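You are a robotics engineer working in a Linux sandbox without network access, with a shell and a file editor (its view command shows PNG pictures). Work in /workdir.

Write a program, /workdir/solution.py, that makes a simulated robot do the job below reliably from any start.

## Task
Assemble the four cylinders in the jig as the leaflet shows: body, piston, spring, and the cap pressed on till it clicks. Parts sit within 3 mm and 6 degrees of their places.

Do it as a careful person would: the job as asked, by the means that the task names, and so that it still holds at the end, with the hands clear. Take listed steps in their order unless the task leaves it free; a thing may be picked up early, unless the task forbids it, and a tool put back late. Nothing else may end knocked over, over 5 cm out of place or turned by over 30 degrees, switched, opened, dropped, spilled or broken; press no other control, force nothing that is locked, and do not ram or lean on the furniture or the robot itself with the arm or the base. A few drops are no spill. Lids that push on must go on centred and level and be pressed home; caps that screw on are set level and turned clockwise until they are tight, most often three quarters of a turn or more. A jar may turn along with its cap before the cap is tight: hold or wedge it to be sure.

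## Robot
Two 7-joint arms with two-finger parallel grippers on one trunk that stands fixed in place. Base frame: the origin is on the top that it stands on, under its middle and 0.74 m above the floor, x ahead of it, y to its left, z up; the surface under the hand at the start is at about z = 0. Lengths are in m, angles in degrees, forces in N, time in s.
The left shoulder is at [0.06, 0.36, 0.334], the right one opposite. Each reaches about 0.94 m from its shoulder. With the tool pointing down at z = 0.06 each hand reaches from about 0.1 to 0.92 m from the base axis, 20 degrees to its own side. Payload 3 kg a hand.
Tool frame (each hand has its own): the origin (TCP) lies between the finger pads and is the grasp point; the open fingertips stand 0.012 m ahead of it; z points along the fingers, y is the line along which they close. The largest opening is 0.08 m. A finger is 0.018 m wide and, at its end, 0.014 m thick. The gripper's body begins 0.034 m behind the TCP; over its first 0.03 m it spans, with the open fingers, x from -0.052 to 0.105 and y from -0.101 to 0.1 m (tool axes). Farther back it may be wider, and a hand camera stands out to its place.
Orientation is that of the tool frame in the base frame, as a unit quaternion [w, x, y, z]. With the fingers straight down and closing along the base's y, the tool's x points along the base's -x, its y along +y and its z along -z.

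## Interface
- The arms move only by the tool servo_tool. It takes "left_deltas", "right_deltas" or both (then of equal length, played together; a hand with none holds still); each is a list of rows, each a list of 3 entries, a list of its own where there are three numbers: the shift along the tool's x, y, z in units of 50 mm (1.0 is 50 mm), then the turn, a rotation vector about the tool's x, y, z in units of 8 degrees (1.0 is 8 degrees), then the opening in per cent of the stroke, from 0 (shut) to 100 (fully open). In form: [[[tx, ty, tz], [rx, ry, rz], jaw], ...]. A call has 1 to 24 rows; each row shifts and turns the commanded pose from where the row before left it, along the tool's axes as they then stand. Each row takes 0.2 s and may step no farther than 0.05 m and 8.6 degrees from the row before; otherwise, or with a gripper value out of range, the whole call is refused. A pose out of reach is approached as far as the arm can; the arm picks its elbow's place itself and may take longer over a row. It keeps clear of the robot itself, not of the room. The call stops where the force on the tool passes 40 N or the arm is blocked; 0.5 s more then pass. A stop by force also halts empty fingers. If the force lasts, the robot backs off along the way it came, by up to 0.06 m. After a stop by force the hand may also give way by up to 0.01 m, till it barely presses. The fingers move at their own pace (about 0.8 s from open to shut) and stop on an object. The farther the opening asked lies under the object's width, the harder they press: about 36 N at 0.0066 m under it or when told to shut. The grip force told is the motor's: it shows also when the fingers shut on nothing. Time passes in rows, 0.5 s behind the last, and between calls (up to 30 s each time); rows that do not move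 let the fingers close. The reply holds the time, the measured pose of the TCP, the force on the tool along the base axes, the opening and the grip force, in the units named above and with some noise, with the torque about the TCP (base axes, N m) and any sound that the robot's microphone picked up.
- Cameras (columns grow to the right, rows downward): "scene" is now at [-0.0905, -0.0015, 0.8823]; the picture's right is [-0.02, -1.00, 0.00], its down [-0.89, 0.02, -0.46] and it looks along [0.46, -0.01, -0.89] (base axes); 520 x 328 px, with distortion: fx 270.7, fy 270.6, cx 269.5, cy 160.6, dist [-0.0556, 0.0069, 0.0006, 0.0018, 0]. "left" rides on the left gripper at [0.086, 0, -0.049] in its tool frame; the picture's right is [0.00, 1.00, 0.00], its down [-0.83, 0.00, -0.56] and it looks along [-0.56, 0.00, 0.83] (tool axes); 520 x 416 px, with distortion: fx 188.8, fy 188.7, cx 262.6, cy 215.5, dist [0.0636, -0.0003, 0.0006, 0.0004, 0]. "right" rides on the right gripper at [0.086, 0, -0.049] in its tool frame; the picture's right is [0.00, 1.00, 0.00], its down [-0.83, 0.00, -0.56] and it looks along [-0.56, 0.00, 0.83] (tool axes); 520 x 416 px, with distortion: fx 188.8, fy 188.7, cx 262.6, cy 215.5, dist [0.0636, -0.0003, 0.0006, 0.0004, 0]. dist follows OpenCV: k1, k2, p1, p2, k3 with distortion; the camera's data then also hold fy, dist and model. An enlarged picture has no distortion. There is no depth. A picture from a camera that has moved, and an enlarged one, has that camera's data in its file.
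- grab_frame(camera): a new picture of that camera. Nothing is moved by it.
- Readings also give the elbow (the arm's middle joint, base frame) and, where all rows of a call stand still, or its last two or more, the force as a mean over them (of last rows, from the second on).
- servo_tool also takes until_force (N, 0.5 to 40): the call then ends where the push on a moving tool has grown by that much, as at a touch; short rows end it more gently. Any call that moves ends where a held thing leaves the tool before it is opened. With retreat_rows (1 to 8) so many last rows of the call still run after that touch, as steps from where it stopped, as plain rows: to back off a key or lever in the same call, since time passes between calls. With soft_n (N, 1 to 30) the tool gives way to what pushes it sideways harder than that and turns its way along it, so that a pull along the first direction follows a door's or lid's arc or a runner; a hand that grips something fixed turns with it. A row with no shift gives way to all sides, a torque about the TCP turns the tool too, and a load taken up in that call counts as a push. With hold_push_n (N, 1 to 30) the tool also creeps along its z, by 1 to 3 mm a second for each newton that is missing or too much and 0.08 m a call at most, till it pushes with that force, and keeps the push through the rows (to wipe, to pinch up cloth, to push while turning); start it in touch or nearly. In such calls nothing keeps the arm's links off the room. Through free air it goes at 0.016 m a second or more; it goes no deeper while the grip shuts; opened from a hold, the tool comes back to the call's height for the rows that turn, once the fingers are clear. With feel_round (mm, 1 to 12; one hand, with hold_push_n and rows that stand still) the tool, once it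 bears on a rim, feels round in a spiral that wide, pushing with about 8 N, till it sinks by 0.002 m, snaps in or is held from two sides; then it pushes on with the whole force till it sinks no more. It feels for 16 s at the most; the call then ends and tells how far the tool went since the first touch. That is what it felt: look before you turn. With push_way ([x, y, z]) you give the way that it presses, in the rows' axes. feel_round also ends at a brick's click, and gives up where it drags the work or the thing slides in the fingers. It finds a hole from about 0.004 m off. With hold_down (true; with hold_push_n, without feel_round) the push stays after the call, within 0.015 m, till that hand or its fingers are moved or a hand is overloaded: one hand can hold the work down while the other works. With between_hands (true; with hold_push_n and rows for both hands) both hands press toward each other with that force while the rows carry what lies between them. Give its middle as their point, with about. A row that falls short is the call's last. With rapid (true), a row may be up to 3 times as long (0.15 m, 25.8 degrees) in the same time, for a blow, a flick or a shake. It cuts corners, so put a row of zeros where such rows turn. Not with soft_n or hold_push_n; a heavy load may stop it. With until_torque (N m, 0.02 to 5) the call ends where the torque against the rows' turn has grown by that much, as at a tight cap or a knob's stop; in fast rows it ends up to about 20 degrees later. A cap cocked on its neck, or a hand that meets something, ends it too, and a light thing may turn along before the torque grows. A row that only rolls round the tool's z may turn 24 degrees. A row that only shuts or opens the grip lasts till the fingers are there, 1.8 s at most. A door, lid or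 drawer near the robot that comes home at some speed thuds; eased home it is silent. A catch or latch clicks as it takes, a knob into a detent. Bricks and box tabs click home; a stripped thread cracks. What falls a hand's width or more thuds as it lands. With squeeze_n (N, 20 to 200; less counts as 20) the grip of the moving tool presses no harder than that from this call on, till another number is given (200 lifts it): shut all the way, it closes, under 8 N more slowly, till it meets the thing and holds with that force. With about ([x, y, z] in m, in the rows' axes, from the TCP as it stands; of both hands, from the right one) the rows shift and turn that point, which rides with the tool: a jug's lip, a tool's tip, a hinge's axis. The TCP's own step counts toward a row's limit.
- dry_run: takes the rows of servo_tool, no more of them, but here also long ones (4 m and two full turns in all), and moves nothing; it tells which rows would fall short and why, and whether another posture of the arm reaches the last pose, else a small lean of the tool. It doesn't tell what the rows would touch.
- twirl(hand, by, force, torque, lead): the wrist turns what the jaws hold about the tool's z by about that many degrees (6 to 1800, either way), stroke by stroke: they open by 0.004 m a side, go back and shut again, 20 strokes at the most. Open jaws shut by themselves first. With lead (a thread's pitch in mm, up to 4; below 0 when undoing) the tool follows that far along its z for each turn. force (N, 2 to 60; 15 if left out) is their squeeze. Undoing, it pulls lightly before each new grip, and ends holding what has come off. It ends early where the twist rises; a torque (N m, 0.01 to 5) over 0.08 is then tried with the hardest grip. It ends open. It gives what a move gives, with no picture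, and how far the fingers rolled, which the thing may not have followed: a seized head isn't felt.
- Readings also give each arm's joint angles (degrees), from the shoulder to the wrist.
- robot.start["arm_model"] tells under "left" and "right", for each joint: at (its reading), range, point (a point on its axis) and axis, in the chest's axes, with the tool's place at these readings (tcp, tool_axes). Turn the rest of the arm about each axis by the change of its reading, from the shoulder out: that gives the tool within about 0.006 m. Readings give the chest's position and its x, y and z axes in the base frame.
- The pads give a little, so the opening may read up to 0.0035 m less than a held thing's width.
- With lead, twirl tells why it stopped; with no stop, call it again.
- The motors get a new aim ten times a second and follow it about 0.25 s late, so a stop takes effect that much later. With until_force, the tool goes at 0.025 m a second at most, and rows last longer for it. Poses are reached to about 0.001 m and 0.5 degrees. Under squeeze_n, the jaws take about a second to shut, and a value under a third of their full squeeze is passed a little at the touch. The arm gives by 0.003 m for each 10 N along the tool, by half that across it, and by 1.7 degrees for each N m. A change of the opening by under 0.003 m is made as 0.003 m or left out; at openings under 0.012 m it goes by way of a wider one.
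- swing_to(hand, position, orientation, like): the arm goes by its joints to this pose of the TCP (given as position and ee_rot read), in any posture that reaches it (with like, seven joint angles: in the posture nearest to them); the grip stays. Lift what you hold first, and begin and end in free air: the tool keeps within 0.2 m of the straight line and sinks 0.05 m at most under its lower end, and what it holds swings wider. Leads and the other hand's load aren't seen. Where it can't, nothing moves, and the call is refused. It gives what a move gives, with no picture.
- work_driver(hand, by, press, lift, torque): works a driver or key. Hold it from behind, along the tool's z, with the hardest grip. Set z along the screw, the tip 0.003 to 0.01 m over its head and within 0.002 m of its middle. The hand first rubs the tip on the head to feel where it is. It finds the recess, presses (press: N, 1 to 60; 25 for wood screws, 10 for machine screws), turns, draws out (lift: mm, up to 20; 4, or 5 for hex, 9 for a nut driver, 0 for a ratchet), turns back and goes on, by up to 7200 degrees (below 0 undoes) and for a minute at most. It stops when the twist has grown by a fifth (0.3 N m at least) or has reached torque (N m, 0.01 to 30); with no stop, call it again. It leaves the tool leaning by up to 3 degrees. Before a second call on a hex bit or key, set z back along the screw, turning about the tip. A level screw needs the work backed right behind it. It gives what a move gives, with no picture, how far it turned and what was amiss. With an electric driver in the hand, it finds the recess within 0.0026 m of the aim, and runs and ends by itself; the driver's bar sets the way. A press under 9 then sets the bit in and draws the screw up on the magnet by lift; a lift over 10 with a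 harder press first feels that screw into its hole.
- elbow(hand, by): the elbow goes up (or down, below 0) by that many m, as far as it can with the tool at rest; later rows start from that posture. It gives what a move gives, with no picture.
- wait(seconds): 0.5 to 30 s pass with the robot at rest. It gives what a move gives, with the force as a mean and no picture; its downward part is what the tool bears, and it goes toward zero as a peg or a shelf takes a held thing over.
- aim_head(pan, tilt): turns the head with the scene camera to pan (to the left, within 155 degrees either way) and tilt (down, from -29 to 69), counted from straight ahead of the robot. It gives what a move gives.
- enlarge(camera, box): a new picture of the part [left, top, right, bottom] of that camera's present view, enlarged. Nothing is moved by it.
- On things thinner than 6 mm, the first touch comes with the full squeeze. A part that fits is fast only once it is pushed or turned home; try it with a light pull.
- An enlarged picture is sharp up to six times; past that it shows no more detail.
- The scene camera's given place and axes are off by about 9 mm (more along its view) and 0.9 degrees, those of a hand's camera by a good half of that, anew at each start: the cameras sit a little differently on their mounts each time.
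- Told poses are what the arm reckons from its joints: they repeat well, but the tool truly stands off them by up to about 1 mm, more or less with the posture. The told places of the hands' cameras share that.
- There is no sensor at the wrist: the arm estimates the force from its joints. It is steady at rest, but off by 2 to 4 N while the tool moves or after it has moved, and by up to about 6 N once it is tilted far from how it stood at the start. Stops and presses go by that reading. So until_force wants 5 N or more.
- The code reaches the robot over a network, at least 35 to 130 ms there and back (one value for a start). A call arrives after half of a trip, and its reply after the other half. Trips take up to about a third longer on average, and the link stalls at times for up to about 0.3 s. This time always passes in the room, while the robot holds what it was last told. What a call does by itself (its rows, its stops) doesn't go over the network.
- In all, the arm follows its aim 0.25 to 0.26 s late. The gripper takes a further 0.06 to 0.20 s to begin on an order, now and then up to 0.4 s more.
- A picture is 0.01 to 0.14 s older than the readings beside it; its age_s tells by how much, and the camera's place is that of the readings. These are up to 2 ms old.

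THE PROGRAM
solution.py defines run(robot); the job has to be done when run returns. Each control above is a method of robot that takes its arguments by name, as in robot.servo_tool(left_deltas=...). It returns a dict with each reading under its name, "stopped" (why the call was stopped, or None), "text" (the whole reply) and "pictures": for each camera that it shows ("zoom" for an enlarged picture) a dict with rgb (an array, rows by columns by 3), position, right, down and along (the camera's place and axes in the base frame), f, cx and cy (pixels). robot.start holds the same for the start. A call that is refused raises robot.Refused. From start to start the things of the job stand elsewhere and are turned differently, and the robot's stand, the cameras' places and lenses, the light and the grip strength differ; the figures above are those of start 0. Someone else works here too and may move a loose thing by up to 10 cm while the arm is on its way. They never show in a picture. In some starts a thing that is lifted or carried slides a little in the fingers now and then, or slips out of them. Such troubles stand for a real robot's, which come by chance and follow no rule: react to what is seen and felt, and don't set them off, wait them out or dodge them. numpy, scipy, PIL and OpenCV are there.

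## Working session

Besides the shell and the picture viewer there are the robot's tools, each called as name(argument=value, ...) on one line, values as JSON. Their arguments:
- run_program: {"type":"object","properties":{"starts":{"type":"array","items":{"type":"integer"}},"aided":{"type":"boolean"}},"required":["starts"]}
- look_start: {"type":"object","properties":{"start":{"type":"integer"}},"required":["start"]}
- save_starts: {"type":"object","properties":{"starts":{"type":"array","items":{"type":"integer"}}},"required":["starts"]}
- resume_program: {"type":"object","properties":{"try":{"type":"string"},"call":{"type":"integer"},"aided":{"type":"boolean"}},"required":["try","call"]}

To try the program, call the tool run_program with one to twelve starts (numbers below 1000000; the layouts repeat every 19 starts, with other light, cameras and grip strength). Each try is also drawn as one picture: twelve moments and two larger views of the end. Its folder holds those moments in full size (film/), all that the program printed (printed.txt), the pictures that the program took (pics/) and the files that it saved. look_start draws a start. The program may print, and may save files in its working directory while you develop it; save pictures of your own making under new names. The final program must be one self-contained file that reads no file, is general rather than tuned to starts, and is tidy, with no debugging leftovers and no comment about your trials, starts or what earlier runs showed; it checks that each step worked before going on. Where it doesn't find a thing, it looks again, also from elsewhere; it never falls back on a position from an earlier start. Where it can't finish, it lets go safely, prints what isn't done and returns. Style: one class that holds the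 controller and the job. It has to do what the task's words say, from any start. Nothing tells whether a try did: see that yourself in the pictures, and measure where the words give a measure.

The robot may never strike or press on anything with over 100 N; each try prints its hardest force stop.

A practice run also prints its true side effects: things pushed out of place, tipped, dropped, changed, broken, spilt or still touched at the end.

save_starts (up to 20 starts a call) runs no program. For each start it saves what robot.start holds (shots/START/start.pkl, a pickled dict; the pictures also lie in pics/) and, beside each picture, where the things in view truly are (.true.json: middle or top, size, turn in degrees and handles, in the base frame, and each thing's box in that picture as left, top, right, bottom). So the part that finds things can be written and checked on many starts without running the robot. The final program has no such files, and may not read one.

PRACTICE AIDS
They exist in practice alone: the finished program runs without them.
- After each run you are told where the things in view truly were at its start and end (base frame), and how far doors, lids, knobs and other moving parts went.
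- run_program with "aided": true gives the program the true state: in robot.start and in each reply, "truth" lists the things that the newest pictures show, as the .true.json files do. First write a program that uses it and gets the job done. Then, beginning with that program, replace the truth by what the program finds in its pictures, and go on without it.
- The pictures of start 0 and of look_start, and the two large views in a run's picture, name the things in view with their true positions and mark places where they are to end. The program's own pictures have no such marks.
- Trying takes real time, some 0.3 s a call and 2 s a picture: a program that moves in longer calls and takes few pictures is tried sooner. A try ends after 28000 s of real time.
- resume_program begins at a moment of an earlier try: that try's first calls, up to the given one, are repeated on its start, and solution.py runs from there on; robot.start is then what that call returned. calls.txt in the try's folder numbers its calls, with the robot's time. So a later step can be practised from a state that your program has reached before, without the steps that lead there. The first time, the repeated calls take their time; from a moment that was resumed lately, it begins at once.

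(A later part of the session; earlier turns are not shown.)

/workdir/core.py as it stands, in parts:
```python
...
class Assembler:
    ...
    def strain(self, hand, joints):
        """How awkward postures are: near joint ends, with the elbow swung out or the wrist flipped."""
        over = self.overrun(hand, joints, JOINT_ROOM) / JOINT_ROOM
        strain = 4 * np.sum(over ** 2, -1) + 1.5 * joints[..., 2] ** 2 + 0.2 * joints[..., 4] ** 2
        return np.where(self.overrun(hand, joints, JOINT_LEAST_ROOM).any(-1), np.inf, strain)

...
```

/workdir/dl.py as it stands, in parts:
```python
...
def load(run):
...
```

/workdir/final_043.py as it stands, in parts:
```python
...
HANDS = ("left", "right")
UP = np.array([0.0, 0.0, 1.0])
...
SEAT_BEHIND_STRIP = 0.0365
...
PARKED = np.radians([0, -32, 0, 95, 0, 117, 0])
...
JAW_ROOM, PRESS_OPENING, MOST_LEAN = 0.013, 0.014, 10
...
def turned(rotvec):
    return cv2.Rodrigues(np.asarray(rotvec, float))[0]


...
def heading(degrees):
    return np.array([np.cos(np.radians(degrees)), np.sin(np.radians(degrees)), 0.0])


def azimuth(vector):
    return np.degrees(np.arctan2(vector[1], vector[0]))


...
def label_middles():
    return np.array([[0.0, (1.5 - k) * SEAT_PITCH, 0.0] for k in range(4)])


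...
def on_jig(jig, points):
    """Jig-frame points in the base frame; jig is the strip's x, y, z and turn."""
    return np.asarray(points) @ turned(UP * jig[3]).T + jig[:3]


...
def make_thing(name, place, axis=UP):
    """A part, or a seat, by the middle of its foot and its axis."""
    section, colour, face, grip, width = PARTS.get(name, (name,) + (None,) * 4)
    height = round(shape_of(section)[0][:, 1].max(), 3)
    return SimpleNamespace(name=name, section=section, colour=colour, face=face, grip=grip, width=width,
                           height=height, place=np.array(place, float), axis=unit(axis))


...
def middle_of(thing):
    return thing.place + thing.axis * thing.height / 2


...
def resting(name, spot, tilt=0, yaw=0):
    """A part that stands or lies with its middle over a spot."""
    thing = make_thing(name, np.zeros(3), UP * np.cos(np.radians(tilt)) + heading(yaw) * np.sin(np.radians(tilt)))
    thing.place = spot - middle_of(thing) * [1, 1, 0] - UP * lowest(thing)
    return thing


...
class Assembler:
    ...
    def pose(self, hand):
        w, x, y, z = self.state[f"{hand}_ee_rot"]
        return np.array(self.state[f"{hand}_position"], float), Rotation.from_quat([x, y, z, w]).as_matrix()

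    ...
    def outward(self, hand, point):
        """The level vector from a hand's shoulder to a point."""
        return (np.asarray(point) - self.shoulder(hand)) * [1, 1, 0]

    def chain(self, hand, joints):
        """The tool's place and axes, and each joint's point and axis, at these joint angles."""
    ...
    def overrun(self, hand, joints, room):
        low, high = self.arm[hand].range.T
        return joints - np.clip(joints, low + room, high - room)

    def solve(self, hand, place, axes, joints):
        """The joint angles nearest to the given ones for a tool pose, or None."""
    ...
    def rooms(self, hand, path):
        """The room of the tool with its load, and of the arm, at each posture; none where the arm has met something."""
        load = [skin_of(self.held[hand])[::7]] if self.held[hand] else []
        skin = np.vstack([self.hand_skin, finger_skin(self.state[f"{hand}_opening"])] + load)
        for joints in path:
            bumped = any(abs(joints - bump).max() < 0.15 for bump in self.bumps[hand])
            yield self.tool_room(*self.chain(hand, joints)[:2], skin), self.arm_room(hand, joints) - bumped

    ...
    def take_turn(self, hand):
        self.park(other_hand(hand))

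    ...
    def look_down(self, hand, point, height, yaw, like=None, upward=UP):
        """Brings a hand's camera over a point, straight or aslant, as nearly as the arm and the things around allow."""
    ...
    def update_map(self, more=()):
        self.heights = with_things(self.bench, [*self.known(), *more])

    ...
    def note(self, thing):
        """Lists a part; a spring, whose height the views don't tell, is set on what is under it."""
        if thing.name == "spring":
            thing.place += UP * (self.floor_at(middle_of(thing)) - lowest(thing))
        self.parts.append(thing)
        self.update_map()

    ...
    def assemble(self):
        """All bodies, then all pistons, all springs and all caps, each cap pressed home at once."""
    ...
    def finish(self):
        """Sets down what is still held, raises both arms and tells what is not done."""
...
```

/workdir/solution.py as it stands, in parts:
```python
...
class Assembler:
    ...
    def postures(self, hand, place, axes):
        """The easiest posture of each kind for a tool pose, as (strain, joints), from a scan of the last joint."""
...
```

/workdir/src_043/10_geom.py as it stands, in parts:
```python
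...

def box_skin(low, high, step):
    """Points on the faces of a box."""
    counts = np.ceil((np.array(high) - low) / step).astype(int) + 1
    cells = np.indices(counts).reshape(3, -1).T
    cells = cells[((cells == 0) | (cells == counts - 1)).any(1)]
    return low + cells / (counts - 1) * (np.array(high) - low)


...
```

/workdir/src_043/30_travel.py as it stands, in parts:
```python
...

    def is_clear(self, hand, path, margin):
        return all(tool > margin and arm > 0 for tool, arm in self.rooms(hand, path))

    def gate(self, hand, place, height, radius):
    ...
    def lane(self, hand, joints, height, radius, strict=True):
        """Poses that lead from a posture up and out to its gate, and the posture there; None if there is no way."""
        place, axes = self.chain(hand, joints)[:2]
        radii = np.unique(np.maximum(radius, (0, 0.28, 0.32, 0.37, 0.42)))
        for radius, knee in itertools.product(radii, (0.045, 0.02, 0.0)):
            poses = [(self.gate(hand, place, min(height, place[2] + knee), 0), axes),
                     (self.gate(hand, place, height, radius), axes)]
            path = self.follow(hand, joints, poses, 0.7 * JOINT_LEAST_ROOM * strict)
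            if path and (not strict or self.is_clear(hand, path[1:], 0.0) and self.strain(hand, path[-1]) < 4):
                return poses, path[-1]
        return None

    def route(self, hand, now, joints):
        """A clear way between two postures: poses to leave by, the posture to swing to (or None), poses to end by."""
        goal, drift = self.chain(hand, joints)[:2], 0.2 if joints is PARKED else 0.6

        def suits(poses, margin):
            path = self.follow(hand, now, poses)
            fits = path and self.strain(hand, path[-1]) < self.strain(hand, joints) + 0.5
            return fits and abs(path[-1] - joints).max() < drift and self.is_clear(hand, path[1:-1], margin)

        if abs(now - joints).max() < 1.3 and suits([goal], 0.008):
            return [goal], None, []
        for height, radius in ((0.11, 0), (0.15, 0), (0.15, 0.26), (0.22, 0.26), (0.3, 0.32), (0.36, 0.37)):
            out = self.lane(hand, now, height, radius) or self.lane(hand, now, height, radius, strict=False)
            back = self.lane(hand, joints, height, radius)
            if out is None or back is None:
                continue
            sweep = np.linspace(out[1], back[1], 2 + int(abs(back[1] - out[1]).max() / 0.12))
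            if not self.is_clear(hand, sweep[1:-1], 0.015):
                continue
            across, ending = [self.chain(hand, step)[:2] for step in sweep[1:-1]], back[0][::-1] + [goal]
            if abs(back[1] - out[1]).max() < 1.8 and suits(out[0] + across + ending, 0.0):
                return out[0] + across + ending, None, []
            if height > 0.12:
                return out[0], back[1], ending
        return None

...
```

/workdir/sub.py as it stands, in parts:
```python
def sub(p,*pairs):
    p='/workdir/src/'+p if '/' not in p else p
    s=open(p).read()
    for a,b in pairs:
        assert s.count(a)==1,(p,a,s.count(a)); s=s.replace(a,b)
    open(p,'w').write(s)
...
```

```bash
cd /workdir && cat > lay2.py <<'EOF'
from rl import *
out={}
for r in (42,37,36):
  for d in sorted(glob.glob(f'runs/{r:03d}_start*')):
    s=int(d.split('start')[1])
    if s%19 in out: continue
    L=load(d); J={l['hand']:l['jig'] for l in L if 'mount' in l}; b=[l for l in L if 'bench' in l][0]
    out[s%19]=(J,np.float32(b['bench']),b['parts'])
print(sorted(out)); pickle.dump(out,open('cache/layouts2.pkl','wb'))
EOF
python3 lay2.py
cat > kin2.py <<'EOF'
# offline planning test: kinematics only; records the map clearance densely along every travel
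import sys,importlib,pickle,time,copy
core=importlib.import_module(sys.argv[1]); globals().update({k:v for k,v in vars(core).items() if not k.startswith('__')})
LAY=pickle.load(open('cache/layouts2.pkl','rb'))
class Kin:
    class Refused(Exception): pass
    def __init__(s,k): s.start=pickle.load(open(f'/workdir/shots/{k%19}/start.pkl','rb'))
    def bind(s,a):
        s.a=a; s.q={h:PARKED.copy() for h in HANDS}; s.op={h:0.08 for h in HANDS}; s.n=0; s.bad=[]; s.swings=0; s.snap=False; s.trail=None; s.rows=0
    def reply(s,text=''):
        r={'stopped':None,'text':text}
        for h in HANDS:
            p,R=s.a.chain(h,s.q[h])[:2]; x,y,z,w=Rotation.from_matrix(R).as_quat()
            r.update({h+'_position':p,h+'_ee_rot':[w,x,y,z],h+'_joint angles':np.degrees(s.q[h]),h+'_opening':s.op[h],h+'_ft_force':[0,0,25 if s.snap else 0]})
        return r
    def go(s,h,q):
        if s.trail is not None: s.trail+=list(np.linspace(s.q[h],q,2+int(abs(q-s.q[h]).max()/0.012))[1:])
        s.q[h]=q
    def servo_tool(s,**kw):
        s.n+=1; h='left' if 'left_deltas' in kw else 'right'; p,R=s.a.chain(h,s.q[h])[:2]; text=''
        for sh,tu,jaw in kw[h+'_deltas']:
            assert np.linalg.norm(sh)<=1.0001 and np.linalg.norm(tu)*8<=8.6
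            s.rows+=1; p=p+R@np.array(sh)*0.05; R=R@turned(np.radians(np.array(tu)*8))
            q=s.a.solve(h,p,R,s.q[h])
            if q is None or s.a.overrun(h,q,0).any(): s.bad.append('reach'); return s.reply('out of reach')
            s.go(h,q); s.op[h]=jaw*0.0008 if jaw else (s.a.held[h].width-0.001 if s.a.held[h] else 0)
        s.snap=abs(s.op[h]-PRESS_OPENING)<1e-4 and p[2]<0.06
        return s.reply('heard: snap' if s.snap else '')
    def swing_to(s,hand,position,orientation,like):
        s.n+=1; s.swings+=1; w,x,y,z=orientation
        s.go(hand,s.a.solve(hand,np.array(position),Rotation.from_quat([x,y,z,w]).as_matrix(),np.radians(like))); return s.reply()
class Blind(Assembler):
    def take_route(self,hand,*a):
        R=self.robot; R.trail=[R.q[hand]]; ok=super().take_route(hand,*a); t0=time.process_time()
        r=np.array(list(self.rooms(hand,R.trail))); R.trail=None; self.checking+=time.process_time()-t0
        self.mins.append((r[:,0].min(),r[0,0],r[:,1].min(),r[0,1],ok)); return ok
    def measure(self,hand,things,reach,yaw,like=None,least=0):
        if not self.look_down(hand,middle_of(things[0]),0.16,yaw,like): self.ev.append('nolook:'+things[0].name); return None
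        return things
    def line_up(self,hand,seat): return self.seats[seat].place
    def enlarge(self,*a): return None
    def search_seats(self,*a): pass
    def search_lost(self,name,point):
        self.ev.append('lost:'+name[:3]); self.note(self.laid if self.laid is not None else self.picked); self.laid=None
    def pick(self,thing,seat): self.picked=thing; return super().pick(thing,seat)
    def put_down(self,hand):
        n=self.held[hand].name; super().put_down(hand); self.laid=resting(n,self.pose(hand)[0]*[1,1,0])
    def ease_off(self,hand): self.ev.append('ease'); super().ease_off(hand)
core.presence=lambda *a:1
def test(s):
    J,bench,parts=LAY[s]; R=Kin(s); a=Blind(R); R.bind(a); a.state=R.reply(); a.ev=[]; a.mins=[]; a.laid=None; a.checking=0
    a.jig=J; a.bench=bench; a.parts=copy.deepcopy(parts); jig=J['left']
    for label,colour in zip(label_middles(),('black','red','silver','black')):
        a.wanted.append([colour+' body','silver piston' if colour=='black' else 'black piston','spring','cap']); a.stacks.append([]); a.seats.append(make_thing('seat',on_jig(jig,label+[SEAT_BEHIND_STRIP,0,0])))
    a.update_map(); t0=time.process_time(); rng=np.random.default_rng(s); looks=0
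    for hand in HANDS:
        a.take_turn(hand); side=1 if hand=='left' else -1
        for k in range(5):
            point=on_jig(jig,[rng.uniform(0,0.28),side*rng.uniform(0.05,0.36),0]); yaw=azimuth(a.outward(hand,point))
            looks+=sum(a.look_down(hand,point,0.15,yaw,upward=up) for up in [UP]+[UP+0.55*heading(yaw+w) for w in (-100,0,100)])
    n1=len(a.mins)
    try: a.assemble()
    except RuntimeError as e: a.ev.append('STOP '+str(e))
    a.finish(); m=np.array(a.mins)
    low=lambda m:np.round(np.sort(m[m[:,0]<np.minimum(0.006,m[:,1]-0.0005),0])*1e3).astype(int).tolist()
    print(s,len(a.pressed),'looks',looks,'calls',R.n,'rows',R.rows,'swings',R.swings,'noroute',int((m[:,4]==0).sum()),'tight looks',low(m[:n1]),'job',low(m[n1:]),'arm',np.round(m[m[:,2]<0,2]*1e3).astype(int).tolist(),R.bad,*[e for e in a.ev if e!='lost:spr'],'%.0fs'%(time.process_time()-t0-a.checking),flush=True)
for s in map(int,sys.argv[2:]): test(s)
EOF
cp final_043.py core_043.py; export OMP_NUM_THREADS=1 OPENBLAS_NUM_THREADS=1; (timeout 560 python3 kin2.py core_043 0 1 2 3 4 5 6 7 8 9 > k1.txt 2>&1 &) ; timeout 560 python3 kin2.py core_043 10 11 12 13 14 15 16 17 18 > k2.txt 2>&1; sleep 5; cat k1.txt k2.txt
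```

```text
[0, 1, 2, 3, 4, 5, 6, 7, 8, 9, 10, 11, 12, 13, 14, 15, 16, 17, 18]
0 4 looks 40 calls 336 rows 2052 swings 14 noroute 0 tight looks [] job [] arm [] [] 40s
1 4 looks 40 calls 365 rows 2139 swings 20 noroute 4 tight looks [] job [] arm [-172, -158] [] 46s
10 4 looks 40 calls 340 rows 2084 swings 13 noroute 0 tight looks [4] job [] arm [] [] 44s
11 4 looks 40 calls 342 rows 2222 swings 14 noroute 0 tight looks [] job [2] arm [] [] 38s
Traceback (most recent call last):
  File "/workdir/kin2.py", line 67, in <module>
    for s in map(int,sys.argv[2:]): test(s)
                                    ~~~~^^^
  File "/workdir/kin2.py", line 62, in test
    try: a.assemble()
         ~~~~~~~~~~^^
  File "/workdir/core_043.py", line 1908, in assemble
    self.add_part(seat)
    ~~~~~~~~~~~~~^^^^^^
  File "/workdir/core_043.py", line 1885, in add_part
    self.search_all()
    ~~~~~~~~~~~~~~~^^
  File "/workdir/core_043.py", line 1552, in search_all
    tiles = self.scan_half(hand, shift, height)
  File "/workdir/core_043.py", line 1441, in scan_half
    return self.scan(hand, spots, height)
           ~~~~~~~~~^^^^^^^^^^^^^^^^^^^^^
  File "/workdir/core_043.py", line 1426, in scan
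    tiles.append(self.tile(hand, spot, 0.34 * height))
                 ~~~~~~~~~^^^^^^^^^^^^^^^^^^^^^^^^^^^
  File "/workdir/core_043.py", line 1433, in tile
    tile.spot, tile.reach, tile.stand = spot, reach, (hand, *self.pose(hand), self.joints(hand))
    ^^^^^^^^^
AttributeError: 'NoneType' object has no attribute 'spot' and no __dict__ for setting new attributes
```

```bash
cd /workdir && pkill -f kin2.py; sed -i 's/    def search_seats(self,\*a): pass/    def search_seats(self,*a): pass\n    def search_all(self): self.search_stands=[]/' kin2.py && sed -i "s/self.note(self.laid if self.laid is not None else self.picked); self.laid=None/self.laid is None or self.note(self.laid); self.laid=None/" kin2.py && python3 - <<'EOF'
from sub import *
sub('10_geom.py',('''def box_skin(low, high, step):''','''def in_fine_steps(path):
    """The postures of a path, with enough between them that a finger can't pass a corner unnoticed."""
    return [path[0]] + [joints for start, end in itertools.pairwise(path)
                        for joints in np.linspace(start, end, 2 + int(abs(end - start).max() / 0.025))[1:]]


def box_skin(low, high, step):'''))
sub('30_travel.py',
('''            if path and (not strict or self.is_clear(hand, path[1:], 0.0) and self.strain(hand, path[-1]) < 4):
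                return poses, path[-1]
''','''            if path and (not strict or self.strain(hand, path[-1]) < 4 and self.is_clear(hand, path[1:], 0.0)):
                return poses, path[-1]
'''),
('''        return all(tool > margin and arm > 0 for tool, arm in self.rooms(hand, path))
''','''        return all(tool > margin and arm > 0 for tool, arm in self.rooms(hand, in_fine_steps(path)))
'''),
('self.is_clear(hand, path[1:-1], margin)','self.is_clear(hand, path, margin)'),
('''            if not self.is_clear(hand, sweep[1:-1], 0.015):''','''            if not self.is_clear(hand, sweep, 0.015):'''))
EOF
cat src/*.py > core.py; export OMP_NUM_THREADS=1 OPENBLAS_NUM_THREADS=1; (python3 kin2.py core_043 $(seq 0 18) > k1.txt 2>&1 &) ; timeout 570 python3 kin2.py core $(seq 0 9) > k2.txt 2>&1;  cat k1.txt; echo; cat k2.txt
```

```text
0 4 looks 40 calls 336 rows 2052 swings 14 noroute 0 tight looks [] job [] arm [] [] 41s
1 4 looks 40 calls 365 rows 2139 swings 20 noroute 4 tight looks [] job [] arm [-172, -158] [] 49s
2 4 looks 40 calls 364 rows 2283 swings 18 noroute 0 tight looks [] job [] arm [] [] 52s
3 4 looks 40 calls 335 rows 2155 swings 15 noroute 0 tight looks [] job [6] arm [] [] 43s
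4 4 looks 40 calls 335 rows 2208 swings 13 noroute 4 tight looks [] job [] arm [-960] [] 44s
5 4 looks 40 calls 366 rows 2174 swings 18 noroute 1 tight looks [] job [4] arm [] [] 48s
6 4 looks 40 calls 358 rows 2278 swings 21 noroute 0 tight looks [] job [6] arm [-64, -1301, -1090, -1] [] 40s
7 4 looks 40 calls 348 rows 2133 swings 19 noroute 0 tight looks [-6, -5] job [-5] arm [] [] 38s
8 4 looks 40 calls 353 rows 2175 swings 16 noroute 0 tight looks [] job [] arm [-230, -230] [] 41s
9 4 looks 40 calls 352 rows 2098 swings 22 noroute 0 tight looks [6] job [] arm [-855, -854, -240, -214] [] 46s

0 4 looks 40 calls 336 rows 2056 swings 14 noroute 0 tight looks [] job [] arm [] [] 52s
1 4 looks 40 calls 374 rows 2208 swings 22 noroute 4 tight looks [] job [] arm [] [] 63s
2 4 looks 40 calls 364 rows 2283 swings 18 noroute 0 tight looks [] job [] arm [] [] 62s
3 4 looks 40 calls 336 rows 2164 swings 15 noroute 0 tight looks [] job [] arm [] [] 55s
4 4 looks 40 calls 335 rows 2208 swings 13 noroute 4 tight looks [] job [] arm [-960] [] 54s
5 4 looks 40 calls 366 rows 2156 swings 19 noroute 1 tight looks [] job [] arm [] [] 55s
6 4 looks 40 calls 360 rows 2293 swings 22 noroute 0 tight looks [] job [] arm [-64, -59] [] 54s
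7 4 looks 40 calls 347 rows 2179 swings 18 noroute 0 tight looks [] job [] arm [] [] 52s
```

```bash
cd /workdir && export OMP_NUM_THREADS=1 OPENBLAS_NUM_THREADS=1; timeout 575 python3 kin2.py core $(seq 8 17) > k2.txt 2>&1;  tail -9 k1.txt; echo; cat k2.txt
```

```text
11 4 looks 40 calls 342 rows 2222 swings 14 noroute 0 tight looks [] job [2] arm [] [] 41s
Not done: cylinder 4 from the left lacks cap.
12 3 looks 40 calls 302 rows 1761 swings 11 noroute 0 tight looks [] job [] arm [] [] lost:cap 38s
13 4 looks 40 calls 347 rows 2283 swings 13 noroute 0 tight looks [] job [] arm [-178, -178] ['reach'] 47s
14 4 looks 40 calls 313 rows 1991 swings 7 noroute 0 tight looks [] job [] arm [] [] 39s
15 4 looks 40 calls 330 rows 2077 swings 8 noroute 0 tight looks [5, 6] job [] arm [] [] 42s
16 4 looks 40 calls 345 rows 2074 swings 20 noroute 0 tight looks [] job [4] arm [] [] 38s
17 4 looks 40 calls 348 rows 2089 swings 21 noroute 0 tight looks [] job [] arm [] [] 47s
18 4 looks 40 calls 353 rows 2353 swings 17 noroute 0 tight looks [2] job [] arm [-3, -3] [] 42s

8 4 looks 40 calls 357 rows 2170 swings 18 noroute 0 tight looks [] job [] arm [] [] 56s
9 4 looks 40 calls 359 rows 2112 swings 25 noroute 2 tight looks [] job [] arm [] [] 60s
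10 4 looks 40 calls 340 rows 2098 swings 13 noroute 0 tight looks [] job [] arm [] [] 58s
11 4 looks 40 calls 343 rows 2226 swings 14 noroute 0 tight looks [] job [] arm [] [] 50s
Not done: cylinder 4 from the left lacks cap.
12 3 looks 40 calls 302 rows 1767 swings 11 noroute 0 tight looks [] job [] arm [] [] lost:cap 48s
13 4 looks 40 calls 347 rows 2288 swings 13 noroute 0 tight looks [] job [] arm [] ['reach'] 57s
14 4 looks 40 calls 313 rows 1991 swings 7 noroute 0 tight looks [] job [] arm [] [] 44s
15 4 looks 40 calls 331 rows 2067 swings 9 noroute 0 tight looks [] job [] arm [] [] 49s
16 4 looks 40 calls 345 rows 2081 swings 20 noroute 0 tight looks [] job [] arm [] [] 48s
```

```bash
cd /workdir && export OMP_NUM_THREADS=1 OPENBLAS_NUM_THREADS=1; sed 's/        self.mins.append((r/        if r[:,1].min()<0: print("   ",hand,np.round(np.degrees(a[2])).tolist(),np.round(a[0],3),"ok",ok,"n",len(r),"neg at",np.flatnonzero(r[:,1]<0).tolist(),"from",np.round(np.degrees(q0)).tolist(),"swings",R.swings-s0)\n&/; s/R=self.robot; R.trail=/R=self.robot; q0=R.q[hand]; s0=R.swings; R.trail=/' kin2.py > kin3.py; (python3 kin3.py core 4 18 > k1.txt 2>&1 &); python3 kin3.py core 6 9 8; cat k1.txt
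```

```text
    right [55.0, 25.0, 2.0, 119.0, 12.0, 37.0, 78.0] [0.365 0.143 0.116] ok True n 62 neg at [0, 1, 2] from [78.0, 48.0, -17.0, 85.0, 17.0, 50.0, 70.0] swings 1
    right [62.0, -2.0, 2.0, 162.0, -24.0, 18.0, -94.0] [ 0.219 -0.022  0.116] ok True n 300 neg at [0, 1, 2, 3, 4, 5, 6, 7, 8, 9, 10, 11, 12, 13, 14, 15, 16, 17, 18, 19, 20, 21, 22, 23, 24, 25, 26, 27, 28, 29, 30, 31, 32, 33, 34, 35, 36, 37, 38, 39, 40, 41, 42, 43, 44, 45, 46, 47, 48, 49, 51, 52, 55, 56] from [72.0, 67.0, -7.0, 52.0, 1.0, 53.0, 40.0] swings 1
6 4 looks 40 calls 360 rows 2293 swings 22 noroute 0 tight looks [] job [] arm [-64, -59] [] 54s
9 4 looks 40 calls 359 rows 2112 swings 25 noroute 2 tight looks [] job [] arm [] [] 57s
8 4 looks 40 calls 357 rows 2170 swings 18 noroute 0 tight looks [] job [] arm [] [] 48s
    right [67.0, 8.0, -0.0, 147.0, -10.0, 17.0, -149.0] [0.242 0.077 0.126] ok True n 166 neg at [16, 19, 20, 21, 22, 23, 24, 25, 26, 27, 28, 29, 30, 31, 32, 33, 34, 35, 36, 37, 38, 39, 40, 41, 42, 43, 44, 45, 46, 47, 48, 49, 50, 51, 52, 53, 54, 55, 56, 57, 58, 59, 60] from [77.0, 26.0, 1.0, 128.0, 5.0, 36.0, -166.0] swings 1
4 4 looks 40 calls 335 rows 2208 swings 13 noroute 4 tight looks [] job [] arm [-960] [] 54s
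18 4 looks 40 calls 354 rows 2337 swings 18 noroute 0 tight looks [] job [] arm [] [] 55s
```

```bash
cd /workdir && python3 - <<'EOF'
from sub import *
sub('30_travel.py',('''    def is_clear(self, hand, path, margin):
''','''    def is_clear(self, hand, path, margin):
        """Whether the tool keeps a margin, and the arm some room, all along a path of postures."""
'''))
EOF
./build.sh && python3 lint.py && diff final_043.py solution.py; ./build.sh trace
```

```text
unused method __init__
unused func run
attrs never read []
269a270,275
> def in_fine_steps(path):
>     """The postures of a path, with enough between them that a finger can't pass a corner unnoticed."""
>     return [path[0]] + [joints for start, end in itertools.pairwise(path)
>                         for joints in np.linspace(start, end, 2 + int(abs(end - start).max() / 0.025))[1:]]
> 
> 
1216c1222,1223
<         return all(tool > margin and arm > 0 for tool, arm in self.rooms(hand, path))
---
>         """Whether the tool keeps a margin, and the arm some room, all along a path of postures."""
>         return all(tool > margin and arm > 0 for tool, arm in self.rooms(hand, in_fine_steps(path)))
1233c1240
<             if path and (not strict or self.is_clear(hand, path[1:], 0.0) and self.strain(hand, path[-1]) < 4):
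---
>             if path and (not strict or self.strain(hand, path[-1]) < 4 and self.is_clear(hand, path[1:], 0.0)):
1244c1251
<             return fits and abs(path[-1] - joints).max() < drift and self.is_clear(hand, path[1:-1], margin)
---
>             return fits and abs(path[-1] - joints).max() < drift and self.is_clear(hand, path, margin)
1254c1261
<             if not self.is_clear(hand, sweep[1:-1], 0.015):
---
>             if not self.is_clear(hand, sweep, 0.015):
```

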